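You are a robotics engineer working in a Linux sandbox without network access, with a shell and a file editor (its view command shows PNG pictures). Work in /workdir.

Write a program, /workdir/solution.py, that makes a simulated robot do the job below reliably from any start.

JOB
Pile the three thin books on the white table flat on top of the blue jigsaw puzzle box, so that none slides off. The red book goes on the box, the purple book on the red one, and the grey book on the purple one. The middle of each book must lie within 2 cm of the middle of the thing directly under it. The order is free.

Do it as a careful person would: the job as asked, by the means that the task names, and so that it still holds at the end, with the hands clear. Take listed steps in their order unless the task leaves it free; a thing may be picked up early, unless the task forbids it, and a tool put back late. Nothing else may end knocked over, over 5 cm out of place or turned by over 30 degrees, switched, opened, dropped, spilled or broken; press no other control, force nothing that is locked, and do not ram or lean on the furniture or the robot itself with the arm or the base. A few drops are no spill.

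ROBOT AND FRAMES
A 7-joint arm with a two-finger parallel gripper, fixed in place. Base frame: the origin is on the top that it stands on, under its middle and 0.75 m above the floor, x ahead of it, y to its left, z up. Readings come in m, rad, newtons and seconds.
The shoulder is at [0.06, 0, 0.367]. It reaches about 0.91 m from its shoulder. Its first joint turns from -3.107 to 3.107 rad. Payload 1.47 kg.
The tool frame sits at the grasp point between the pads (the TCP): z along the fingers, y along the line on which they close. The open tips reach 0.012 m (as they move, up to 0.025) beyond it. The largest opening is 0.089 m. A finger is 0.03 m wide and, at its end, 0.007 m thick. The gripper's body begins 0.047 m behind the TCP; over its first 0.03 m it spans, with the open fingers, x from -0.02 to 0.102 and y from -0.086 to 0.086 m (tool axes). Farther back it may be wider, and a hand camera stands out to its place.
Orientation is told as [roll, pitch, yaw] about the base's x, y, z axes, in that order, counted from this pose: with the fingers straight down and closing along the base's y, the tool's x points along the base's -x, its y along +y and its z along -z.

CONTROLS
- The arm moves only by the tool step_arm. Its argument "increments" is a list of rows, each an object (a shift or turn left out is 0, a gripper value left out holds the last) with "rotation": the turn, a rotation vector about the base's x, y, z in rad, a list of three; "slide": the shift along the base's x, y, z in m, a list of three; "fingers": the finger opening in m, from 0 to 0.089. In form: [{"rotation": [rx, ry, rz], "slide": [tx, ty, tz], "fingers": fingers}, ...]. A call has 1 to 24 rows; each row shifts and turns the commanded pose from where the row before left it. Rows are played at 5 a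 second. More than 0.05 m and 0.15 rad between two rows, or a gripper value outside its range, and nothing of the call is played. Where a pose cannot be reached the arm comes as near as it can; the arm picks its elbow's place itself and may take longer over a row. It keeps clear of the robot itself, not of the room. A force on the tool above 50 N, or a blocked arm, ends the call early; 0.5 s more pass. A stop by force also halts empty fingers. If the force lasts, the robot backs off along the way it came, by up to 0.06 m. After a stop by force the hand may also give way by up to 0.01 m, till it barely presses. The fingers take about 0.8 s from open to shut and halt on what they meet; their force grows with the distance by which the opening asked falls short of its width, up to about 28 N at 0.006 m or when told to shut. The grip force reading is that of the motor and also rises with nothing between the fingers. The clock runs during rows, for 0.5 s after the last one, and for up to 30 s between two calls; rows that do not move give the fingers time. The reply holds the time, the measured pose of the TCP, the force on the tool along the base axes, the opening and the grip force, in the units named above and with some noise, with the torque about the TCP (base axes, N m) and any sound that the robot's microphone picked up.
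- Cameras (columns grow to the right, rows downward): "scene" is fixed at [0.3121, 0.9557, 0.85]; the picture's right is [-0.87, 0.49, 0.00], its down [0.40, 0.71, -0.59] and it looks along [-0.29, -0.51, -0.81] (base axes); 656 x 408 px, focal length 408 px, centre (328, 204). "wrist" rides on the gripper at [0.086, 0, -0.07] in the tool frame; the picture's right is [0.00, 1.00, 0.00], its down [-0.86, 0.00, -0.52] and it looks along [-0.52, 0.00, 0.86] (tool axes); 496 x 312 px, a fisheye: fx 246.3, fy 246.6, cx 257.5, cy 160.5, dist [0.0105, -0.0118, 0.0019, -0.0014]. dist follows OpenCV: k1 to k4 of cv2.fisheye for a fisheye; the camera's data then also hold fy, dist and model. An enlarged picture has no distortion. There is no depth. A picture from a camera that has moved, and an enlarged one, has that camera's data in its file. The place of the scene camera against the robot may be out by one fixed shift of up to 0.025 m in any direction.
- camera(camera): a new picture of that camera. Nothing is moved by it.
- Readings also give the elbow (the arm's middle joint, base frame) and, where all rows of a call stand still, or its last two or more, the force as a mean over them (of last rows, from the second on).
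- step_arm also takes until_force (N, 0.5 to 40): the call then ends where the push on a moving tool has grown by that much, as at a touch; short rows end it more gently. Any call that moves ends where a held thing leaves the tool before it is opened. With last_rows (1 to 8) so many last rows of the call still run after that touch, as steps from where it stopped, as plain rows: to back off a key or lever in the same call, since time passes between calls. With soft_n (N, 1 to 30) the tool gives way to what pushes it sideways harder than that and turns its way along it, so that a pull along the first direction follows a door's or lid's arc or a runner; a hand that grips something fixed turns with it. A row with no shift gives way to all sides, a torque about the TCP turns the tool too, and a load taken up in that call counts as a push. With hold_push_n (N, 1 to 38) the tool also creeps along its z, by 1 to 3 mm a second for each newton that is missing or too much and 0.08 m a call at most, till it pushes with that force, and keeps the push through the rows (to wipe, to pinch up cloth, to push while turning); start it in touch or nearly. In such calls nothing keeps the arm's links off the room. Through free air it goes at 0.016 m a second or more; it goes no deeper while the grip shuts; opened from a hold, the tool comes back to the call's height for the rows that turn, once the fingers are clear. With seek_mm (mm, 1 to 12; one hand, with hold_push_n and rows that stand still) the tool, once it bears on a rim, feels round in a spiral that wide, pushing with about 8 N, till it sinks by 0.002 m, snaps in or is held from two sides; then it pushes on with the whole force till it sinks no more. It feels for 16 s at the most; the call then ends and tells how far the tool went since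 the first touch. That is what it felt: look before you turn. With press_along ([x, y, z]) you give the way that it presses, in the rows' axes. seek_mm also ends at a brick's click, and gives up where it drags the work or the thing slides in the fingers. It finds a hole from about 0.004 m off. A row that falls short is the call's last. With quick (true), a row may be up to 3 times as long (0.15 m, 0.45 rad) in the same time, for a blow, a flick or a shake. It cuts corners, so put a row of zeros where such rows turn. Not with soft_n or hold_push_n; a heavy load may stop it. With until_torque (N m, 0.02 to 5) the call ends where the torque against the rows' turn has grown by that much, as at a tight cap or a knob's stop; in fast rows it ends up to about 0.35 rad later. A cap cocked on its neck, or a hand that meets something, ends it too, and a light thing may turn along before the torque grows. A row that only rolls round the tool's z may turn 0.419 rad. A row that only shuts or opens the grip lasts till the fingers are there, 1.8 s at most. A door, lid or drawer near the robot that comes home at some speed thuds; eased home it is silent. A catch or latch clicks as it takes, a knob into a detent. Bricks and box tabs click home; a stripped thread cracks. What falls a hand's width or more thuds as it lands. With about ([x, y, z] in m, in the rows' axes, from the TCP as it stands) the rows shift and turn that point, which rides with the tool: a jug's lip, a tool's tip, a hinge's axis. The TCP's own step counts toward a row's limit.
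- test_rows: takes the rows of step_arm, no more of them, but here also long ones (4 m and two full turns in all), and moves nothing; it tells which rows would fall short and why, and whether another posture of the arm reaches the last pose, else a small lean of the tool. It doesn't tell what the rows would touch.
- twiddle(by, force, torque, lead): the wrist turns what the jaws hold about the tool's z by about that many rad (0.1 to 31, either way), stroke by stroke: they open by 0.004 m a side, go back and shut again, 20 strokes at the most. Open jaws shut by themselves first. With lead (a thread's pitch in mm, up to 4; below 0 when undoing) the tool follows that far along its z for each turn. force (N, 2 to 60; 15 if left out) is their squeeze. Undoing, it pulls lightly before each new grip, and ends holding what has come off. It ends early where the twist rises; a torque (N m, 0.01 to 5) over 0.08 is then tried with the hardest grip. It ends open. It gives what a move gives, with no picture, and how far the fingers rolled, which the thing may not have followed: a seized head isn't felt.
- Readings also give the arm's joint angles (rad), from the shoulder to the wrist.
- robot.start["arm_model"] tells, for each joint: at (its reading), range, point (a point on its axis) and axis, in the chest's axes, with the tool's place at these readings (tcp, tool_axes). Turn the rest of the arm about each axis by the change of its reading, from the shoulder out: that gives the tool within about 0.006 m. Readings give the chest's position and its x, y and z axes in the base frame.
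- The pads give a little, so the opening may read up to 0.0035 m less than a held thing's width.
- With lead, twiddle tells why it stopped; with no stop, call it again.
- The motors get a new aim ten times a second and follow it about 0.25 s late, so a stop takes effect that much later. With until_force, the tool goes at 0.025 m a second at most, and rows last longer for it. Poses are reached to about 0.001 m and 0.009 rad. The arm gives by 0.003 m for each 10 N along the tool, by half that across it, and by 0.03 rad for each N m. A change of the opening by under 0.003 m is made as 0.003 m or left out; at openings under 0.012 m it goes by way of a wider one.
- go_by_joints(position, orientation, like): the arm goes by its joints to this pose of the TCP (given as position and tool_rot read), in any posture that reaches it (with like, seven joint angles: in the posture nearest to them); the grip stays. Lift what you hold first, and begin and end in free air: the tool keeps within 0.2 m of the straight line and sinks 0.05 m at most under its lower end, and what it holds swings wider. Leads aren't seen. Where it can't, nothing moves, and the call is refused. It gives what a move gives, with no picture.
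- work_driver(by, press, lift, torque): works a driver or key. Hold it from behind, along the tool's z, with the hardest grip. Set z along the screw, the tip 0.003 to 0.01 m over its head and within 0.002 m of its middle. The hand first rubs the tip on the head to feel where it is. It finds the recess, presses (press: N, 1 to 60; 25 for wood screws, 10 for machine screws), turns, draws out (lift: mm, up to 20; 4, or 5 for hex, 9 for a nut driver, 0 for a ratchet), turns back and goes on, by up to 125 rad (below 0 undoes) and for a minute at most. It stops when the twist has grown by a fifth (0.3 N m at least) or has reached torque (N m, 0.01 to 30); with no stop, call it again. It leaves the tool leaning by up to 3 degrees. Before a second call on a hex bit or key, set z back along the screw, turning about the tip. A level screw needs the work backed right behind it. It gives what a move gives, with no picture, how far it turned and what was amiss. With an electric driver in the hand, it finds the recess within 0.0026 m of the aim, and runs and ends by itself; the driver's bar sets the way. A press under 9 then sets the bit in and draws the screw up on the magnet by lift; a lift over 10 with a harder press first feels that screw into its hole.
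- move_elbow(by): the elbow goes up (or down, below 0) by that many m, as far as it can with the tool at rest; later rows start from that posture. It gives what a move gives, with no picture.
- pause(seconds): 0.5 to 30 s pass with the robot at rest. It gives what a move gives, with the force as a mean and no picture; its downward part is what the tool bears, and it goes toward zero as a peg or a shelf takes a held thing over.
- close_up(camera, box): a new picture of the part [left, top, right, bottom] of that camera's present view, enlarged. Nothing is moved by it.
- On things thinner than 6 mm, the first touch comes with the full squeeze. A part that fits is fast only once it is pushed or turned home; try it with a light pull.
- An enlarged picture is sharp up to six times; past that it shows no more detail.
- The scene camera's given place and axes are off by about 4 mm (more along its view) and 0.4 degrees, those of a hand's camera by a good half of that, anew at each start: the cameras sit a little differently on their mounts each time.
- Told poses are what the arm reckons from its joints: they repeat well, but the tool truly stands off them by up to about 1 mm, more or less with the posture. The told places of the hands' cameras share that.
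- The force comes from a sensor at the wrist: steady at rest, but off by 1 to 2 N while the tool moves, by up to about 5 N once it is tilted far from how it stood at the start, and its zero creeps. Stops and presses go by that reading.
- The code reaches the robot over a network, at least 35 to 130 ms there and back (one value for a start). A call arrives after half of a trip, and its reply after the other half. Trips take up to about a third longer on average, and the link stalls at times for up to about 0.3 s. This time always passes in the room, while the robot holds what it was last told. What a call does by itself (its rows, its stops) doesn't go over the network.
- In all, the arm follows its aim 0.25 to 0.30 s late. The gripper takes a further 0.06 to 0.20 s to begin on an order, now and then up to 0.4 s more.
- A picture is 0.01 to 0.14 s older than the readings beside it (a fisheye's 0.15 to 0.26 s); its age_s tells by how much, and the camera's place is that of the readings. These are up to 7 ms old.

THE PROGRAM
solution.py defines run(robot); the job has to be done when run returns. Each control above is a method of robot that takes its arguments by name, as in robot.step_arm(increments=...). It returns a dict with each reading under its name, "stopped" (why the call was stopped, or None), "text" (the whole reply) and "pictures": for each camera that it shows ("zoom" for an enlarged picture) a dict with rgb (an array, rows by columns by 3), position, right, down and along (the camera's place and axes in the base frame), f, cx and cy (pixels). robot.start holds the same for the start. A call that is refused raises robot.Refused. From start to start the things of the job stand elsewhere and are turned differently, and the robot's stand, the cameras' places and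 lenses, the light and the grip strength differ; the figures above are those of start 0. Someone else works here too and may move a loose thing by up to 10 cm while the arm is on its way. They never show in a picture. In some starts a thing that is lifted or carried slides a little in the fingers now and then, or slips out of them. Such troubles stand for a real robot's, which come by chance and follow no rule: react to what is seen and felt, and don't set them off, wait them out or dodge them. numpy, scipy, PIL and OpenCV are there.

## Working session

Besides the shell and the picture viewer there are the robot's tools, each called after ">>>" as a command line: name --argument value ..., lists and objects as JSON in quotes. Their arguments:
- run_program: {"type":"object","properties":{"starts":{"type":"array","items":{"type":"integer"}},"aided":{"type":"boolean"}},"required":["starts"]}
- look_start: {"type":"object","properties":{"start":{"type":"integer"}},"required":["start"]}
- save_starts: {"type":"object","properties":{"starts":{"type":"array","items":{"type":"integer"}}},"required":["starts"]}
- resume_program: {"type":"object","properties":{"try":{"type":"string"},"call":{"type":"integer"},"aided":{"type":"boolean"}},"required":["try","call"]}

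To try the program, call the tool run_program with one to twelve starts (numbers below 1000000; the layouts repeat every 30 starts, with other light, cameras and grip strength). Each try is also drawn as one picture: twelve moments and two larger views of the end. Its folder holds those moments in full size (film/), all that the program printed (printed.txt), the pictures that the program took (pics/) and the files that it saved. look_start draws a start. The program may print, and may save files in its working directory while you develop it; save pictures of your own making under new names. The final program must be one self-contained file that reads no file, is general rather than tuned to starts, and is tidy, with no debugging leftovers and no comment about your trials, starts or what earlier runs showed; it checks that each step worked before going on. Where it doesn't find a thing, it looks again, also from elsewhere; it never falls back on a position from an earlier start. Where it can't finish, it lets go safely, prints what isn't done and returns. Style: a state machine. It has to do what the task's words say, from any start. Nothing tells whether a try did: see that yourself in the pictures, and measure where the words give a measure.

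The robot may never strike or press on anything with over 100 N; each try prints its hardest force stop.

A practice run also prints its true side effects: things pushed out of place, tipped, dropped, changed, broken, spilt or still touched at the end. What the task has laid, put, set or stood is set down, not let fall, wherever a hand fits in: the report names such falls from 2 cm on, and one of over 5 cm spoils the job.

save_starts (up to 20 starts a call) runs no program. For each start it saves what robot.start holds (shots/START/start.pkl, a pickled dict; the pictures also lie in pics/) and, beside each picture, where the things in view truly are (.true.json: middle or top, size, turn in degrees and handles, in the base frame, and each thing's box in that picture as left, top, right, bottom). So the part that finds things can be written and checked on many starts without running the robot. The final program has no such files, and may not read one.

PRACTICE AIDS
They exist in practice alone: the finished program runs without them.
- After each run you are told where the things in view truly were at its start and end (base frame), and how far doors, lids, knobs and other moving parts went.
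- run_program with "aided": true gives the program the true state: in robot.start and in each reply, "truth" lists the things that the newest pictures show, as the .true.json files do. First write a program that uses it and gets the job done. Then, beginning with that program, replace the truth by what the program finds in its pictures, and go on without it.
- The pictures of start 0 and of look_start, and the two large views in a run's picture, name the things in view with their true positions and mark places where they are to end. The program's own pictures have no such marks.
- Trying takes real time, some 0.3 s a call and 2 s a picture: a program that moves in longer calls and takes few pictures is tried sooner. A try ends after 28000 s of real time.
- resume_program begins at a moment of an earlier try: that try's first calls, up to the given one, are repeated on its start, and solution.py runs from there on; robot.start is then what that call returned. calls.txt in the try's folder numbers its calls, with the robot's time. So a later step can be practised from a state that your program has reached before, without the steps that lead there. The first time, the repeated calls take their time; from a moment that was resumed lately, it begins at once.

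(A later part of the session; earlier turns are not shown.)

```bash
cd /workdir; ls; ls src dev runs; wc -l src/*.py
```

```text
dev
pics
runs
shots
solution.py
src
start0
dev:
a.png
bev.py
col.py
data.py
e1.py
e2.py
e3.py
explib.py
kin.py
mont.py
o1.txt
o2.txt
ov.py
p1.py
reach.py
scene0.png
scene1.png
scene2.png
scene3.png
sheet.py
t1.py
t2.py
tab.py
wrist0.png
zero.py

runs:
003_start1
004_start30
004_start31
005_start23

src:
10_model.py
20_room.py
30_vision.py
40_plan.py
  214 src/10_model.py
   77 src/20_room.py
  259 src/30_vision.py
  280 src/40_plan.py
  830 total
```

```bash
cd /workdir; cat src/10_model.py src/20_room.py
```

```text
"""Pile three books on the jigsaw box: red, then purple, then grey.

A book is too wide to be gripped from above. So each one is slid, under the fingertips, until it juts
out over the table's edge, taken there with a level hand, laid on the pile with the gripped strip
jutting out, and slid to the middle. A state machine runs these steps and checks each of them.
"""
import copy
import itertools

import cv2
import numpy as np
from scipy.ndimage import gaussian_filter1d, maximum_filter
from scipy.spatial.transform import Rotation

# ---------------------------------------------------------------- geometry

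UP = np.array([0.0, 0.0, 1.0])
TOOL_DOWN = np.diag([-1.0, 1.0, -1.0])


def rot(axis, angle):
    """Rotation matrices about the x (0), y (1) or z (2) axis."""
    angle = np.asarray(angle, float)
    i, j = (axis + 1) % 3, (axis + 2) % 3
    r = np.zeros(angle.shape + (3, 3))
    r[..., axis, axis] = 1
    r[..., i, i] = r[..., j, j] = np.cos(angle)
    r[..., j, i] = np.sin(angle)
    r[..., i, j] = -np.sin(angle)
    return r


def wrap(angle, period=2 * np.pi):
    return (angle + period / 2) % period - period / 2


def direction(angle):
    return np.array([np.cos(angle), np.sin(angle), 0.0])


def bearing(v):
    return np.arctan2(v[1], v[0])


def flat_distance(a, b):
    return float(np.hypot(a[0] - b[0], a[1] - b[1]))


def turn_between(r_from, r_to):
    return Rotation.from_matrix(r_to @ r_from.T).as_rotvec()


def turned(vector):
    return Rotation.from_rotvec(vector).as_matrix()


def level_hand(heading, side):
    """Tool axes with level fingers that close vertically; side 1 has the camera on their left."""
    return rot(2, heading) @ np.array([[0, 0, 1.0], [side, 0, 0], [0, side, 0]])


def hanging_hand(heading, lean):
    """Tool axes with the fingers down, leaning out along a heading, and the camera on that side."""
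    return rot(2, heading) @ rot(1, -lean) @ np.diag([1.0, -1.0, -1.0])


class Block:
    """A cuboid; its axes are its length, width and height."""

    def __init__(self, centre, size, yaw=0.0):
        self.centre = np.array(centre, float)
        self.half = np.array(size, float) / 2
        self.axes = rot(2, yaw)

    @property
    def yaw(self):
        return bearing(self.axes[:, 0])

    @property
    def top(self):
        return self.centre[2] + self.half[2]

    def posed(self, centre, axes):
        other = copy.copy(self)
        other.centre, other.axes = np.array(centre, float), axes
        return other

    def local(self, points):
        return (points - self.centre) @ self.axes

    def grid(self, xs, ys, zs):
        """Points given as fractions of the half sizes."""
        return self.centre + (np.array(list(itertools.product(xs, ys, zs))) * self.half) @ self.axes.T

    def distance(self, points):
        d = np.abs(self.local(points)) - self.half
        return np.linalg.norm(np.maximum(d, 0), axis=-1) + np.minimum(d.max(-1), 0)

    def inset(self, points):
        """How far points lie inside the outline, seen from above."""
        return (self.half[:2] - np.abs(self.local(points)[..., :2])).min(-1)

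    def hides(self, eye, points, grow):
        start, ray = self.local(eye), (points - eye) @ self.axes + 1e-9
        a, b = (-self.half - grow - start) / ray, (self.half + grow - start) / ray
        near, far = np.minimum(a, b).max(-1), np.maximum(a, b).min(-1)
        return (near < far) & (near < 1) & (far > 0)


class Thing(Block):
    """A book or the box, with its colour as `likeness` takes it."""

    def __init__(self, name, size, colour):
        super().__init__([0, 0, size[2] / 2], size)
        self.name, self.colour = name, colour

    def lying(self, xy, yaw, floor):
        return self.posed([xy[0], xy[1], floor + self.half[2]], rot(2, yaw))


BOX = Thing("jigsaw box", (0.27, 0.19, 0.06), (131, 35, 0.22))
BOOKS = (Thing("red book", (0.2, 0.148, 0.023), (-9, 22, 0.36)),
         Thing("purple book", (0.2, 0.136, 0.023), (50, 40, 0.16)),
         Thing("grey book", (0.19, 0.146, 0.022), None))
FLOOR_COLOUR = (-46, 25, 0.24)

# ---------------------------------------------------------------- the arm

SHOULDER = np.array([0.06, 0.0, 0.367])
UPPER_ARM = np.array([0.0525, 0.0, 0.293])
FOREARM = np.array([-0.0775, 0.0, 0.3425])
WRIST_TO_TCP = np.array([-0.076, 0.0, 0.2468])
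JOINT_LIMITS = np.array([[-2.9, 2.9], [-1.9, 1.9], [-2.9, 2.9], [0.75, 2.85],
                         [-2.85, 2.85], [-1.0, 2.45], [-2.9, 2.9]])
HAND_CAMERA = np.array([0.086, 0.0, -0.07])
OPEN = 0.089
LINK_BALLS = {
    "upper": [(0, 0, 0, 0.07), (-0.045, 0, -0.08, 0.06), (0, 0.06, 0, 0.06)],
    "elbow": [(-0.07, 0.04, 0.06, 0.06), (-0.0775, 0, 0.13, 0.055)],
    "fore": [(0, 0, -0.16, 0.05), (0, -0.05, -0.11, 0.04), (0, -0.08, -0.055, 0.04), (0, -0.075, 0, 0.05),
             (0, -0.03, 0, 0.047)],
    "wrist": [(0, 0.005, 0, 0.053), (-0.04, 0, 0.02, 0.05), (-0.076, 0, -0.018, 0.048), (-0.076, 0, 0.04, 0.044)],
}


def forward(q):
    """Origin and axes of the links and the tool, for one posture or many."""
    q = np.asarray(q, float)
    r3 = rot(2, q[..., 0]) @ rot(1, q[..., 1]) @ rot(2, q[..., 2])
    r4 = r3 @ rot(1, q[..., 3])
    r5 = r4 @ rot(2, q[..., 4])
    r6 = r5 @ rot(1, q[..., 5])
    elbow = SHOULDER + r3 @ UPPER_ARM
    wrist = elbow + r4 @ FOREARM
    return {"upper": (elbow, r3), "elbow": (elbow, r4), "fore": (wrist, r5), "wrist": (wrist, r6),
            "tool": (wrist + r6 @ WRIST_TO_TCP, r6 @ rot(2, q[..., 6] + np.pi))}


def postures(position, axes):
    """Elbow-up postures that reach a tool pose, solved in closed form for many angles of joint 7."""
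    q7 = np.linspace(-2.85, 2.85, 191)
    r6 = axes @ rot(2, -q7 - np.pi)
    reach = position - r6 @ WRIST_TO_TCP - SHOULDER
    a, b = np.linalg.norm(UPPER_ARM), np.linalg.norm(FOREARM)
    straight = np.arctan2(UPPER_ARM[0], UPPER_ARM[2]) - np.arctan2(FOREARM[0], FOREARM[2])
    found = []
    with np.errstate(invalid="ignore"):
        q4 = straight + np.arccos(((reach ** 2).sum(1) - a * a - b * b) / (2 * a * b))
        in4 = rot(1, -q4) @ UPPER_ARM + FOREARM
        in6 = np.einsum("nji,nj->ni", r6, reach)
        spread = np.arccos(in4[:, 2] / np.hypot(in6[:, 0], in6[:, 2]))
        for branch in (1, -1):
            q6 = wrap(branch * spread - np.arctan2(in6[:, 0], in6[:, 2]))
            in5 = np.einsum("nij,nj->ni", rot(1, q6), in6)
            q5 = wrap(np.arctan2(0, in4[:, 0]) - np.arctan2(in5[:, 1], in5[:, 0]))
            r3 = r6 @ rot(1, -q6) @ rot(2, -q5) @ rot(1, -q4)
            for s in (1, -1):
                q1 = np.arctan2(s * r3[:, 1, 2], s * r3[:, 0, 2])
                q3 = np.arctan2(s * r3[:, 2, 1], -s * r3[:, 2, 0])
                found.append(np.stack([q1, s * np.arccos(r3[:, 2, 2]), q3, q4, q5, q6, q7], 1))
    q = np.concatenate(found)
    return q[((q > JOINT_LIMITS[:, 0]) & (q < JOINT_LIMITS[:, 1])).all(1) & (np.abs(q[:, 2]) < 1.5)]


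def fingertip(opening):
    """How far the tips reach beyond the TCP."""
    return np.sqrt(0.055 ** 2 - (opening / 2 - 0.009) ** 2) - 0.03


def hand_balls(opening):
    """Balls (x, y, z, radius) that make up the hand, in tool axes; the twelve of the pads come first."""
    tip, pad, knuckle = fingertip(opening), opening / 2, 0.0545 + 0.37 * opening
    balls = [(x, s * (pad + 0.0035), tip - back, 0.0035)
             for s in (1, -1) for x in (0.0125, -0.0125) for back in (0.0025, 0.019, 0.035)]
    for s in (1, -1):
        balls += [(0, s * (pad + 0.007), tip - 0.016, 0.007), (0, s * (pad + 0.009), tip - 0.033, 0.009),
                  (0, s * (pad + 0.018), tip - 0.054, 0.017), (0, s * (knuckle - 0.009), -0.047, 0.009),
                  (0, s * (knuckle - 0.014), -0.066, 0.011), (0, s * 0.031, -0.069, 0.023),
                  (0, s * 0.022, -0.098, 0.031), (0, s * 0.012, -0.128, 0.039)]
    balls += [(0, 0, -0.069, 0.023), (0, 0, -0.165, 0.042), (0, -0.045, -0.163, 0.014),
              (0.09, 0, -0.076, 0.021), (0.058, 0, -0.098, 0.014), (-0.052, 0, -0.095, 0.03)]
    return np.array(balls)


def placed_balls(origin, axes, balls):
    balls = np.asarray(balls, float)
    return origin[..., None, :] + balls[:, :3] @ np.swapaxes(axes, -1, -2), balls[:, 3]


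def link_balls(q):
    frames = forward(q)
    parts = [placed_balls(*frames[name], balls) for name, balls in LINK_BALLS.items()]
    return np.concatenate([c for c, _ in parts], -2), np.concatenate([r for _, r in parts])

# ---------------------------------------------------------------- the room

STAND = [Block((-0.005, 0.04, 0.05), (0.29, 0.36, 0.1)), Block((0.06, 0, 0.25), (0.14, 0.14, 0.38)),
         Block((-0.11, 0.17, 0.6), (0.07, 0.07, 1.2))]
FREE_DEPTH = 0.6  # the table is free this far in from its front edge; behind that stand other things
TABLE_DEPTH = 0.85
CLUTTER_HEIGHT = 0.17
ROOM_BEHIND = 0.18  # how far the arm may go behind its stand, along the table


class Room:
    """What is known of the table and of the things on it."""

    def __init__(self):
        self.things = {}
        self.out = self.along = self.offset = None
        self.furniture = [Block((0, 0, CLUTTER_HEIGHT - 0.5), (4, 4, 1))]

    def set_edge(self, out, offset):
        self.out, self.offset = out, offset
        along = np.cross(UP, out)
        self.along = along * np.sign(sum(thing.centre @ along for thing in self.things.values()))

        def slab(depth, place, top):
            centre = self.point(place + 2, depth + 2) + UP * (top - 2)
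            return Block(centre, (4, 4, 4), bearing(out))

        self.furniture = [slab(0, -2, 0), slab(FREE_DEPTH, -2, CLUTTER_HEIGHT), slab(TABLE_DEPTH, -2, 2),
                          slab(-2, -4 - ROOM_BEHIND, 2)]

    def point(self, place, depth):
        return self.along * place + self.out * (self.offset - depth)

    def depth(self, points):
        return self.offset - points @ self.out

    def in_work_area(self, points):
        free = (STAND[0].inset(points) < -0.04) & (np.linalg.norm(points, axis=-1) < 1.0)
        if self.out is None:
            return free
        return free & (self.depth(points) > 0) & (self.depth(points) < FREE_DEPTH) & (points @ self.along > 0)

    def others(self, *things):
        names = [thing.name for thing in things]
        return [thing for thing in self.things.values() if thing.name not in names]

    def obstacles(self, *but):
        return self.furniture + STAND + self.others(*but)


def gap(centres, radii, blocks):
    """The least distance between balls and blocks."""
    return np.min([(block.distance(centres) - radii).min(-1) for block in blocks], axis=0)


def hand_gap(pose, opening, blocks):
    return gap(*placed_balls(*pose, hand_balls(opening)), blocks)


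def held_at(held, pose):
    """Where a thing, given in tool axes, is when the tool has this pose."""
    return held.posed(pose[0] + pose[1] @ held.centre, pose[1] @ held.axes)


def in_tool(thing, pose):
    return thing.posed((thing.centre - pose[0]) @ pose[1], pose[1].T @ thing.axes)


def tool_at(held, thing):
    """The pose of the tool that puts a thing, given in tool axes, to a place."""
    axes = thing.axes @ held.axes.T
    return thing.centre - axes @ held.centre, axes


def shifted(pose, shift):
    return pose[0] + shift, pose[1]
```

```bash
cd /workdir; cat src/30_vision.py
```

```text
# ---------------------------------------------------------------- vision


class View:
    """A picture, with its camera and the parts of the robot that stand in the way."""

    def __init__(self, picture, reading, shift=0.0):
        self.eye = np.array(picture["position"], float) + shift
        self.axes = np.array([picture["right"], picture["down"], picture["along"]], float).T
        self.focal = np.array([picture["f"], picture.get("fy", picture["f"])])
        self.middle = np.array([picture["cx"], picture["cy"]]) - 0.5
        self.fisheye = picture.get("dist") if picture.get("model") == "fisheye" else None
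        self.image = np.log(cv2.GaussianBlur(np.asarray(picture["rgb"], np.float32), (0, 0), 0.6) + 6)
        q = np.array(reading["joint angles"])
        parts = (link_balls(q), placed_balls(*forward(q)["tool"], hand_balls(reading["gripper_width"])))
        centres, radii = (np.concatenate(column) for column in zip(*parts))
        radii = np.maximum(radii + 0.004, 0.012)
        apart = np.linalg.norm(centres - self.eye, axis=1) > radii + 0.025
        self.balls = centres[apart] - self.eye, radii[apart]

    def project(self, points):
        """Pixels of the points, and whether they lie in the picture."""
        d = (points - self.eye) @ self.axes
        off_axis = np.arctan2(np.hypot(d[..., 0], d[..., 1]), d[..., 2])
        if self.fisheye is None:
            plane = d[..., :2] / np.maximum(d[..., 2:], 1e-6)
        else:
            radius = off_axis * np.polyval([*self.fisheye[::-1], 1], off_axis ** 2)
            plane = d[..., :2] * (radius / (np.hypot(d[..., 0], d[..., 1]) + 1e-9))[..., None]
        pixels = self.middle + self.focal * plane
        inside = (pixels > 1).all(-1) & (pixels < np.array(self.image.shape[1::-1]) - 2).all(-1)
        return pixels, inside & (off_axis < 0.98)

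    def colours(self, points):
        """Log colours at the points, which come in two or more dimensions."""
        pixels = np.clip(self.project(points)[0], -9, 9999).astype(np.float32)
        rows = pixels.reshape(-1, pixels.shape[-2], 2)
        colours = cv2.remap(self.image, rows, None, cv2.INTER_LINEAR, borderMode=cv2.BORDER_REPLICATE)
        return colours.reshape(points.shape)

    def sees(self, points, blocks):
        seen = self.project(points)[1]
        rays = (points[seen] - self.eye).astype(np.float32)
        length = np.linalg.norm(rays, axis=1, keepdims=True)
        centres, radii = self.balls
        along = (rays / length) @ centres.T.astype(np.float32)
        hidden = ((along > np.sqrt((centres ** 2).sum(1) - radii ** 2)) & (along < length)).any(1)
        for block in blocks:
            hidden |= block.hides(self.eye, points[seen], np.array([0.002, 0.002, -0.002]))
        seen[seen] = ~hidden
        return seen


def ramp(value, low, high):
    return np.clip((value - low) / (high - low), 0, 1)


def likeness(colours, colour):
    """How well log colours match (hue, hue tolerance, least saturation), from 0 to 1; None is grey."""
    red, blue = colours[..., 0] - colours[..., 1], colours[..., 2] - colours[..., 1]
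    saturation = np.hypot(red, blue)
    if colour is None:
        return ramp(saturation, 0.27, 0.17) * ramp(colours[..., 1], np.log(40), np.log(60))
    hue, tolerance, least = colour
    off = np.abs(wrap(np.degrees(np.arctan2(blue, red)) - hue, 360))
    return ramp(off, tolerance * 1.2, tolerance * 0.8) * ramp(saturation, least * 0.7, least * 1.3)


def edge_strength(view, points, normal, shifts):
    """Step in colour across short pieces of an edge (pieces by samples by 3), for each shift along its normal.

    Returns the step, from 0 to 1, and the log colours on the inner and on the outer side.
    """
    ends = view.project(points[:, [0, -1]])[0]
    run = ends[:, 1] - ends[:, 0]
    across = view.project(points[:, 0] + 0.001 * normal)[0] - ends[:, 0]
    per_mm = np.abs(run[:, 0] * across[:, 1] - run[:, 1] * across[:, 0]) / np.linalg.norm(run, axis=1)
    pixel = np.clip(0.001 / (per_mm + 1e-6), 0.0008, 0.006)

    def beside(pixels):
        offsets = shifts + pixels * pixel[:, None]
        return view.colours(points[:, None] + offsets[..., None, None] * normal).mean(2)

    step = np.linalg.norm(beside(1) - beside(-1), axis=-1)
    window = 1 + 2 * int(2.5 * pixel.mean() / (shifts[1] - shifts[0]))
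    return step / (maximum_filter(step, (1, window)) + 0.07), beside(-2.8), beside(2.8)


def outline_pieces(thing, view, blocks, shifts):
    """The visible pieces of a thing's level edges: (axis, sign, place along the edge, is top, strengths)."""
    pieces = []
    for axis, sign in itertools.product((0, 1), (1, -1)):
        normal, along = sign * thing.axes[:, axis], thing.axes[:, 1 - axis]
        count = round(thing.half[1 - axis] / 0.011)
        places = np.linspace(-1, 1, count * 7).reshape(count, 7) * (thing.half[1 - axis] - 0.008)
        beyond = sign * thing.local(view.eye)[axis] - thing.half[axis]
        for level in (1, -1) if beyond > 0.04 else (1,):
            middle = thing.centre + normal * thing.half[axis] + level * thing.half[2] * thing.axes[:, 2]
            points = middle + places[..., None] * along
            seen = view.sees(points + 0.003 * UP, blocks).all(1)
            if seen.any():
                strengths, inner, outer = edge_strength(view, points[seen], normal, shifts)
                like = likeness(inner, thing.colour)
                strengths = strengths * (like if level == 1 else 0.6)
                if thing.colour and (level == -1 or beyond < -0.02):
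                    strengths = strengths * (1 - 0.7 * likeness(outer, thing.colour))
                pieces += [(axis, sign, p, level == 1, s) for p, s in zip(places[seen].mean(1), strengths)]
    return pieces


def refine(thing, views, blocks, span=0.015):
    """Shift and turn a thing in its plane until its edges match the views; returns it and a score from 0 to 1."""
    for reach in (span, min(span, 0.008), 0.004):
        shifts = np.arange(-reach - 0.012, reach + 0.0121, 0.0005)
        pieces = [piece for view in views for piece in outline_pieces(thing, view, blocks, shifts)]
        if len({piece[0] for piece in pieces}) < 2:
            return thing, 0.0
        axis, sign, place, is_top, strengths = (np.array(column) for column in zip(*pieces))
        moves = np.arange(-reach, reach + 1e-6, 0.0005)
        turns = np.linspace(-1, 1, 41) * min(7 * reach, 0.25)
        swing = np.where(axis == 0, -place, place)
        offsets = sign[:, None, None] * (moves + swing[:, None, None] * turns[:, None])
        index = np.clip(np.rint((offsets - shifts[0]) / 0.0005).astype(int), 0, len(shifts) - 1)
        fit = gaussian_filter1d(strengths, 1.0, axis=1)[np.arange(len(pieces))[:, None, None], index]
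        sums = [fit[axis == a].sum(0) for a in (0, 1)]
        turn = np.argmax(sums[0].max(1) + sums[1].max(1))
        best = np.array([total[turn].argmax() for total in sums])
        thing = thing.posed(thing.centre + thing.axes[:, :2] @ moves[best], thing.axes @ rot(2, turns[turn]))
    matched = ramp(fit[np.arange(len(pieces)), turn, best[axis]], 0.15, 0.45)
    least = min(matched[is_top & (axis == a)].sum() for a in (0, 1))
    edges = matched[is_top].sum() / (is_top.sum() + 2) * ramp(least, 0.5, 3)
    return thing, float(edges * face_match(thing, views, blocks))


def face_match(thing, views, blocks):
    """The share of a thing's visible top that is plain and of its colour."""
    steps = np.linspace(-0.85, 0.85, 13)
    points = thing.grid(steps, steps, [1])
    patches = points[:, None] + np.array([[-1, -1], [-1, 1], [1, -1], [1, 1]]) @ thing.axes[:, :2].T * 0.004
    shares = []
    for view in views:
        colours = view.colours(patches)[view.sees(points, blocks)]
        plain = ramp(np.ptp(colours.mean(2), axis=1), 0.3, 0.15)
        shares += list(plain * likeness(colours.mean(1), thing.colour))
    return sum(shares) / max(len(shares), 20)


def top_view(view, centre, radius, height, blocks, cell):
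    """A level plane as seen from above: its points, log colours and which of them the view shows."""
    steps = np.arange(-round(radius / cell), round(radius / cell) + 1) * cell
    x, y = np.meshgrid(centre[0] + steps, centre[1] + steps)
    points = np.stack([x, y, np.full_like(x, height)], -1)
    return points, view.colours(points), view.sees(points, blocks)


def guesses(thing, view, blocks, centre, radius, allowed):
    """The likeliest poses of a thing at its present height, within a radius of a centre."""
    cell = 0.005
    points, colours, seen = top_view(view, centre, radius + 0.18, thing.top, blocks, cell)
    size, half = len(points), np.rint(thing.half[:2] / cell).astype(int)
    layers = np.dstack([colours, likeness(colours, thing.colour) * seen]).astype(np.float32)
    seen = cv2.erode(seen.astype(np.float32), np.ones((3, 3)))
    scores, yaws = np.zeros((size, size), np.float32), np.zeros((size, size))
    for degrees in range(0, 180, 4):
        warp = cv2.getRotationMatrix2D(((size - 1) / 2,) * 2, degrees, 1)
        view_layers, valid = (cv2.warpAffine(layer, warp, (size, size)) for layer in (layers, seen))
        colours, like = view_layers[..., :3], view_layers[..., 3]
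        strength, weight = 0, 2.0
        for axis in (0, 1):
            third = 2 * half[1 - axis] // 3
            piece = (1, third) if axis == 0 else (third, 1)
            step = cv2.blur(np.roll(colours, 1, 1 - axis) - np.roll(colours, -1, 1 - axis), piece)
            step = np.sqrt(np.einsum("ijk,ijk->ij", step, step))
            shown, inner = cv2.blur(valid, piece) > 0.9, cv2.blur(like, piece)
            for sign in (1, -1):
                cue = step / (step + 0.1) * shown * np.roll(inner, 2 * sign, 1 - axis)
                for place in (-third, 0, third):
                    shift = ((-sign * half[axis], place), (1 - axis, axis))
                    strength = strength + np.roll(cue, *shift)
                    weight = weight + np.roll(shown, *shift)
        face = tuple(int(h) for h in 2 * half - 3)
        rough = np.abs(cv2.Laplacian(colours[..., 1], -1, ksize=3)) > 0.6
        filled = cv2.blur(like * ~rough, face) / np.maximum(cv2.blur(valid, face), 0.3)
        score = cv2.warpAffine((strength / weight * np.minimum(filled, 1) ** 2).astype(np.float32), warp,
                               (size, size), flags=cv2.INTER_LINEAR | cv2.WARP_INVERSE_MAP)
        yaws[score > scores] = np.radians(degrees)
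        scores = np.maximum(scores, score)
    near = np.hypot(points[..., 0] - centre[0], points[..., 1] - centre[1]) < radius
    peaks = np.argwhere(near & allowed(points) & (scores > 0.08) & (scores == maximum_filter(scores, 7)))
    peaks = sorted(map(tuple, peaks), key=lambda peak: -scores[peak])[:5]
    return [thing.lying(points[peak], yaws[peak], thing.top - 2 * thing.half[2]) for peak in peaks]


def search(thing, view, blocks, centre, radius, allowed):
    """The best fit of a thing in one view, and its score."""
    fits = [refine(guess, [view], blocks, 0.025) for guess in guesses(thing, view, blocks, centre, radius, allowed)]
    return max(fits, key=lambda fit: fit[1], default=(thing, 0.0))


def rough_edge(views, things):
    """The straight border between table and floor that has all things on its inner side: (outward, offset)."""
    cell, borders = 0.005, []
    for view in views:
        points, colours, seen = top_view(view, view.eye, 0.5, 0.0, things + STAND, cell)
        floor = cv2.GaussianBlur(likeness(colours, FLOOR_COLOUR), (0, 0), 1)
        slope = np.stack(np.gradient(floor)[::-1], -1)
        border = (np.linalg.norm(slope, axis=-1) > 0.15) & (cv2.erode(np.uint8(seen), np.ones((5, 5))) > 0)
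        borders.append(np.c_[points[border][:, :2], slope[border]])
    borders = np.concatenate(borders)
    inner = np.array([thing.centre for thing in things] + [SHOULDER])
    best = (30.0, None)
    for angle in np.radians(np.arange(0, 360, 0.5)):
        out = direction(angle)
        rise = borders[:, 2:] @ out[:2]
        least = (inner @ out).max()
        votes, offsets = np.histogram(borders[:, :2] @ out[:2], 120, (least, least + 0.6),
                                      weights=rise * (rise > 0.9 * np.linalg.norm(borders[:, 2:], axis=1)))
        votes = np.convolve(votes, np.ones(3), "same")
        if votes.max() > best[0]:
            best = (votes.max(), (out, offsets[votes.argmax()] + cell / 2))
    return best[1]


def fine_edge(views, blocks, out, offset):
    """The table's edge, fitted to the pieces of it that lie nearly below the views: (outward, offset) or None."""
    for reach, swing in ((0.035, 0.04), (0.006, 0.01)):
        along, shifts = np.cross(UP, out), np.arange(-reach - 0.025, reach + 0.0251, 0.0005)
        middle = np.mean([view.eye @ along for view in views])
        places, strengths = [], []
        for view in views:
            steps = view.eye @ along + np.linspace(-0.3, 0.3, 50 * 5).reshape(50, 5)
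            points = out * offset + steps[..., None] * along
            seen = np.all([view.sees(points + out * shift, blocks).all(1) for shift in (-reach, 0, reach)], 0)
            if seen.any() and abs(view.eye @ out - offset) < 0.2:
                step, inner, outer = edge_strength(view, points[seen], out, shifts)
                places += list(steps[seen].mean(1) - middle)
                strengths += list(step * likeness(inner, None) * (0.3 + 0.7 * likeness(outer, FLOOR_COLOUR)))
        if len(places) < 8:
            return None
        moves, turns = np.arange(-reach, reach, 0.0005), np.linspace(-swing, swing, 41)
        offsets = moves - np.array(places)[:, None, None] * turns[:, None]
        index = np.clip(np.rint((offsets - shifts[0]) / 0.0005).astype(int), 0, len(shifts) - 1)
        fit = gaussian_filter1d(np.array(strengths), 3, axis=1)[np.arange(len(places))[:, None, None], index].sum(0)
        turn, move = np.unravel_index(fit.argmax(), fit.shape)
        on_edge = out * (offset + moves[move]) + along * middle
        out = rot(2, turns[turn]) @ out
        offset = on_edge @ out
    return (out, offset) if fit.max() > 3 else None


def camera_shift(view, pairs):
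    """The shift of a camera that brings things, as it saw them, to where they are known to be."""
    normal, pull = 0.003 * np.eye(3), np.zeros(3)
    for seen, known in pairs:
        ray = seen.centre - view.eye
        across = np.eye(3) - np.outer(ray, ray) / (ray @ ray)
        normal, pull = normal + across, pull + across @ (known.centre - seen.centre)
    return np.linalg.solve(normal, pull)
```

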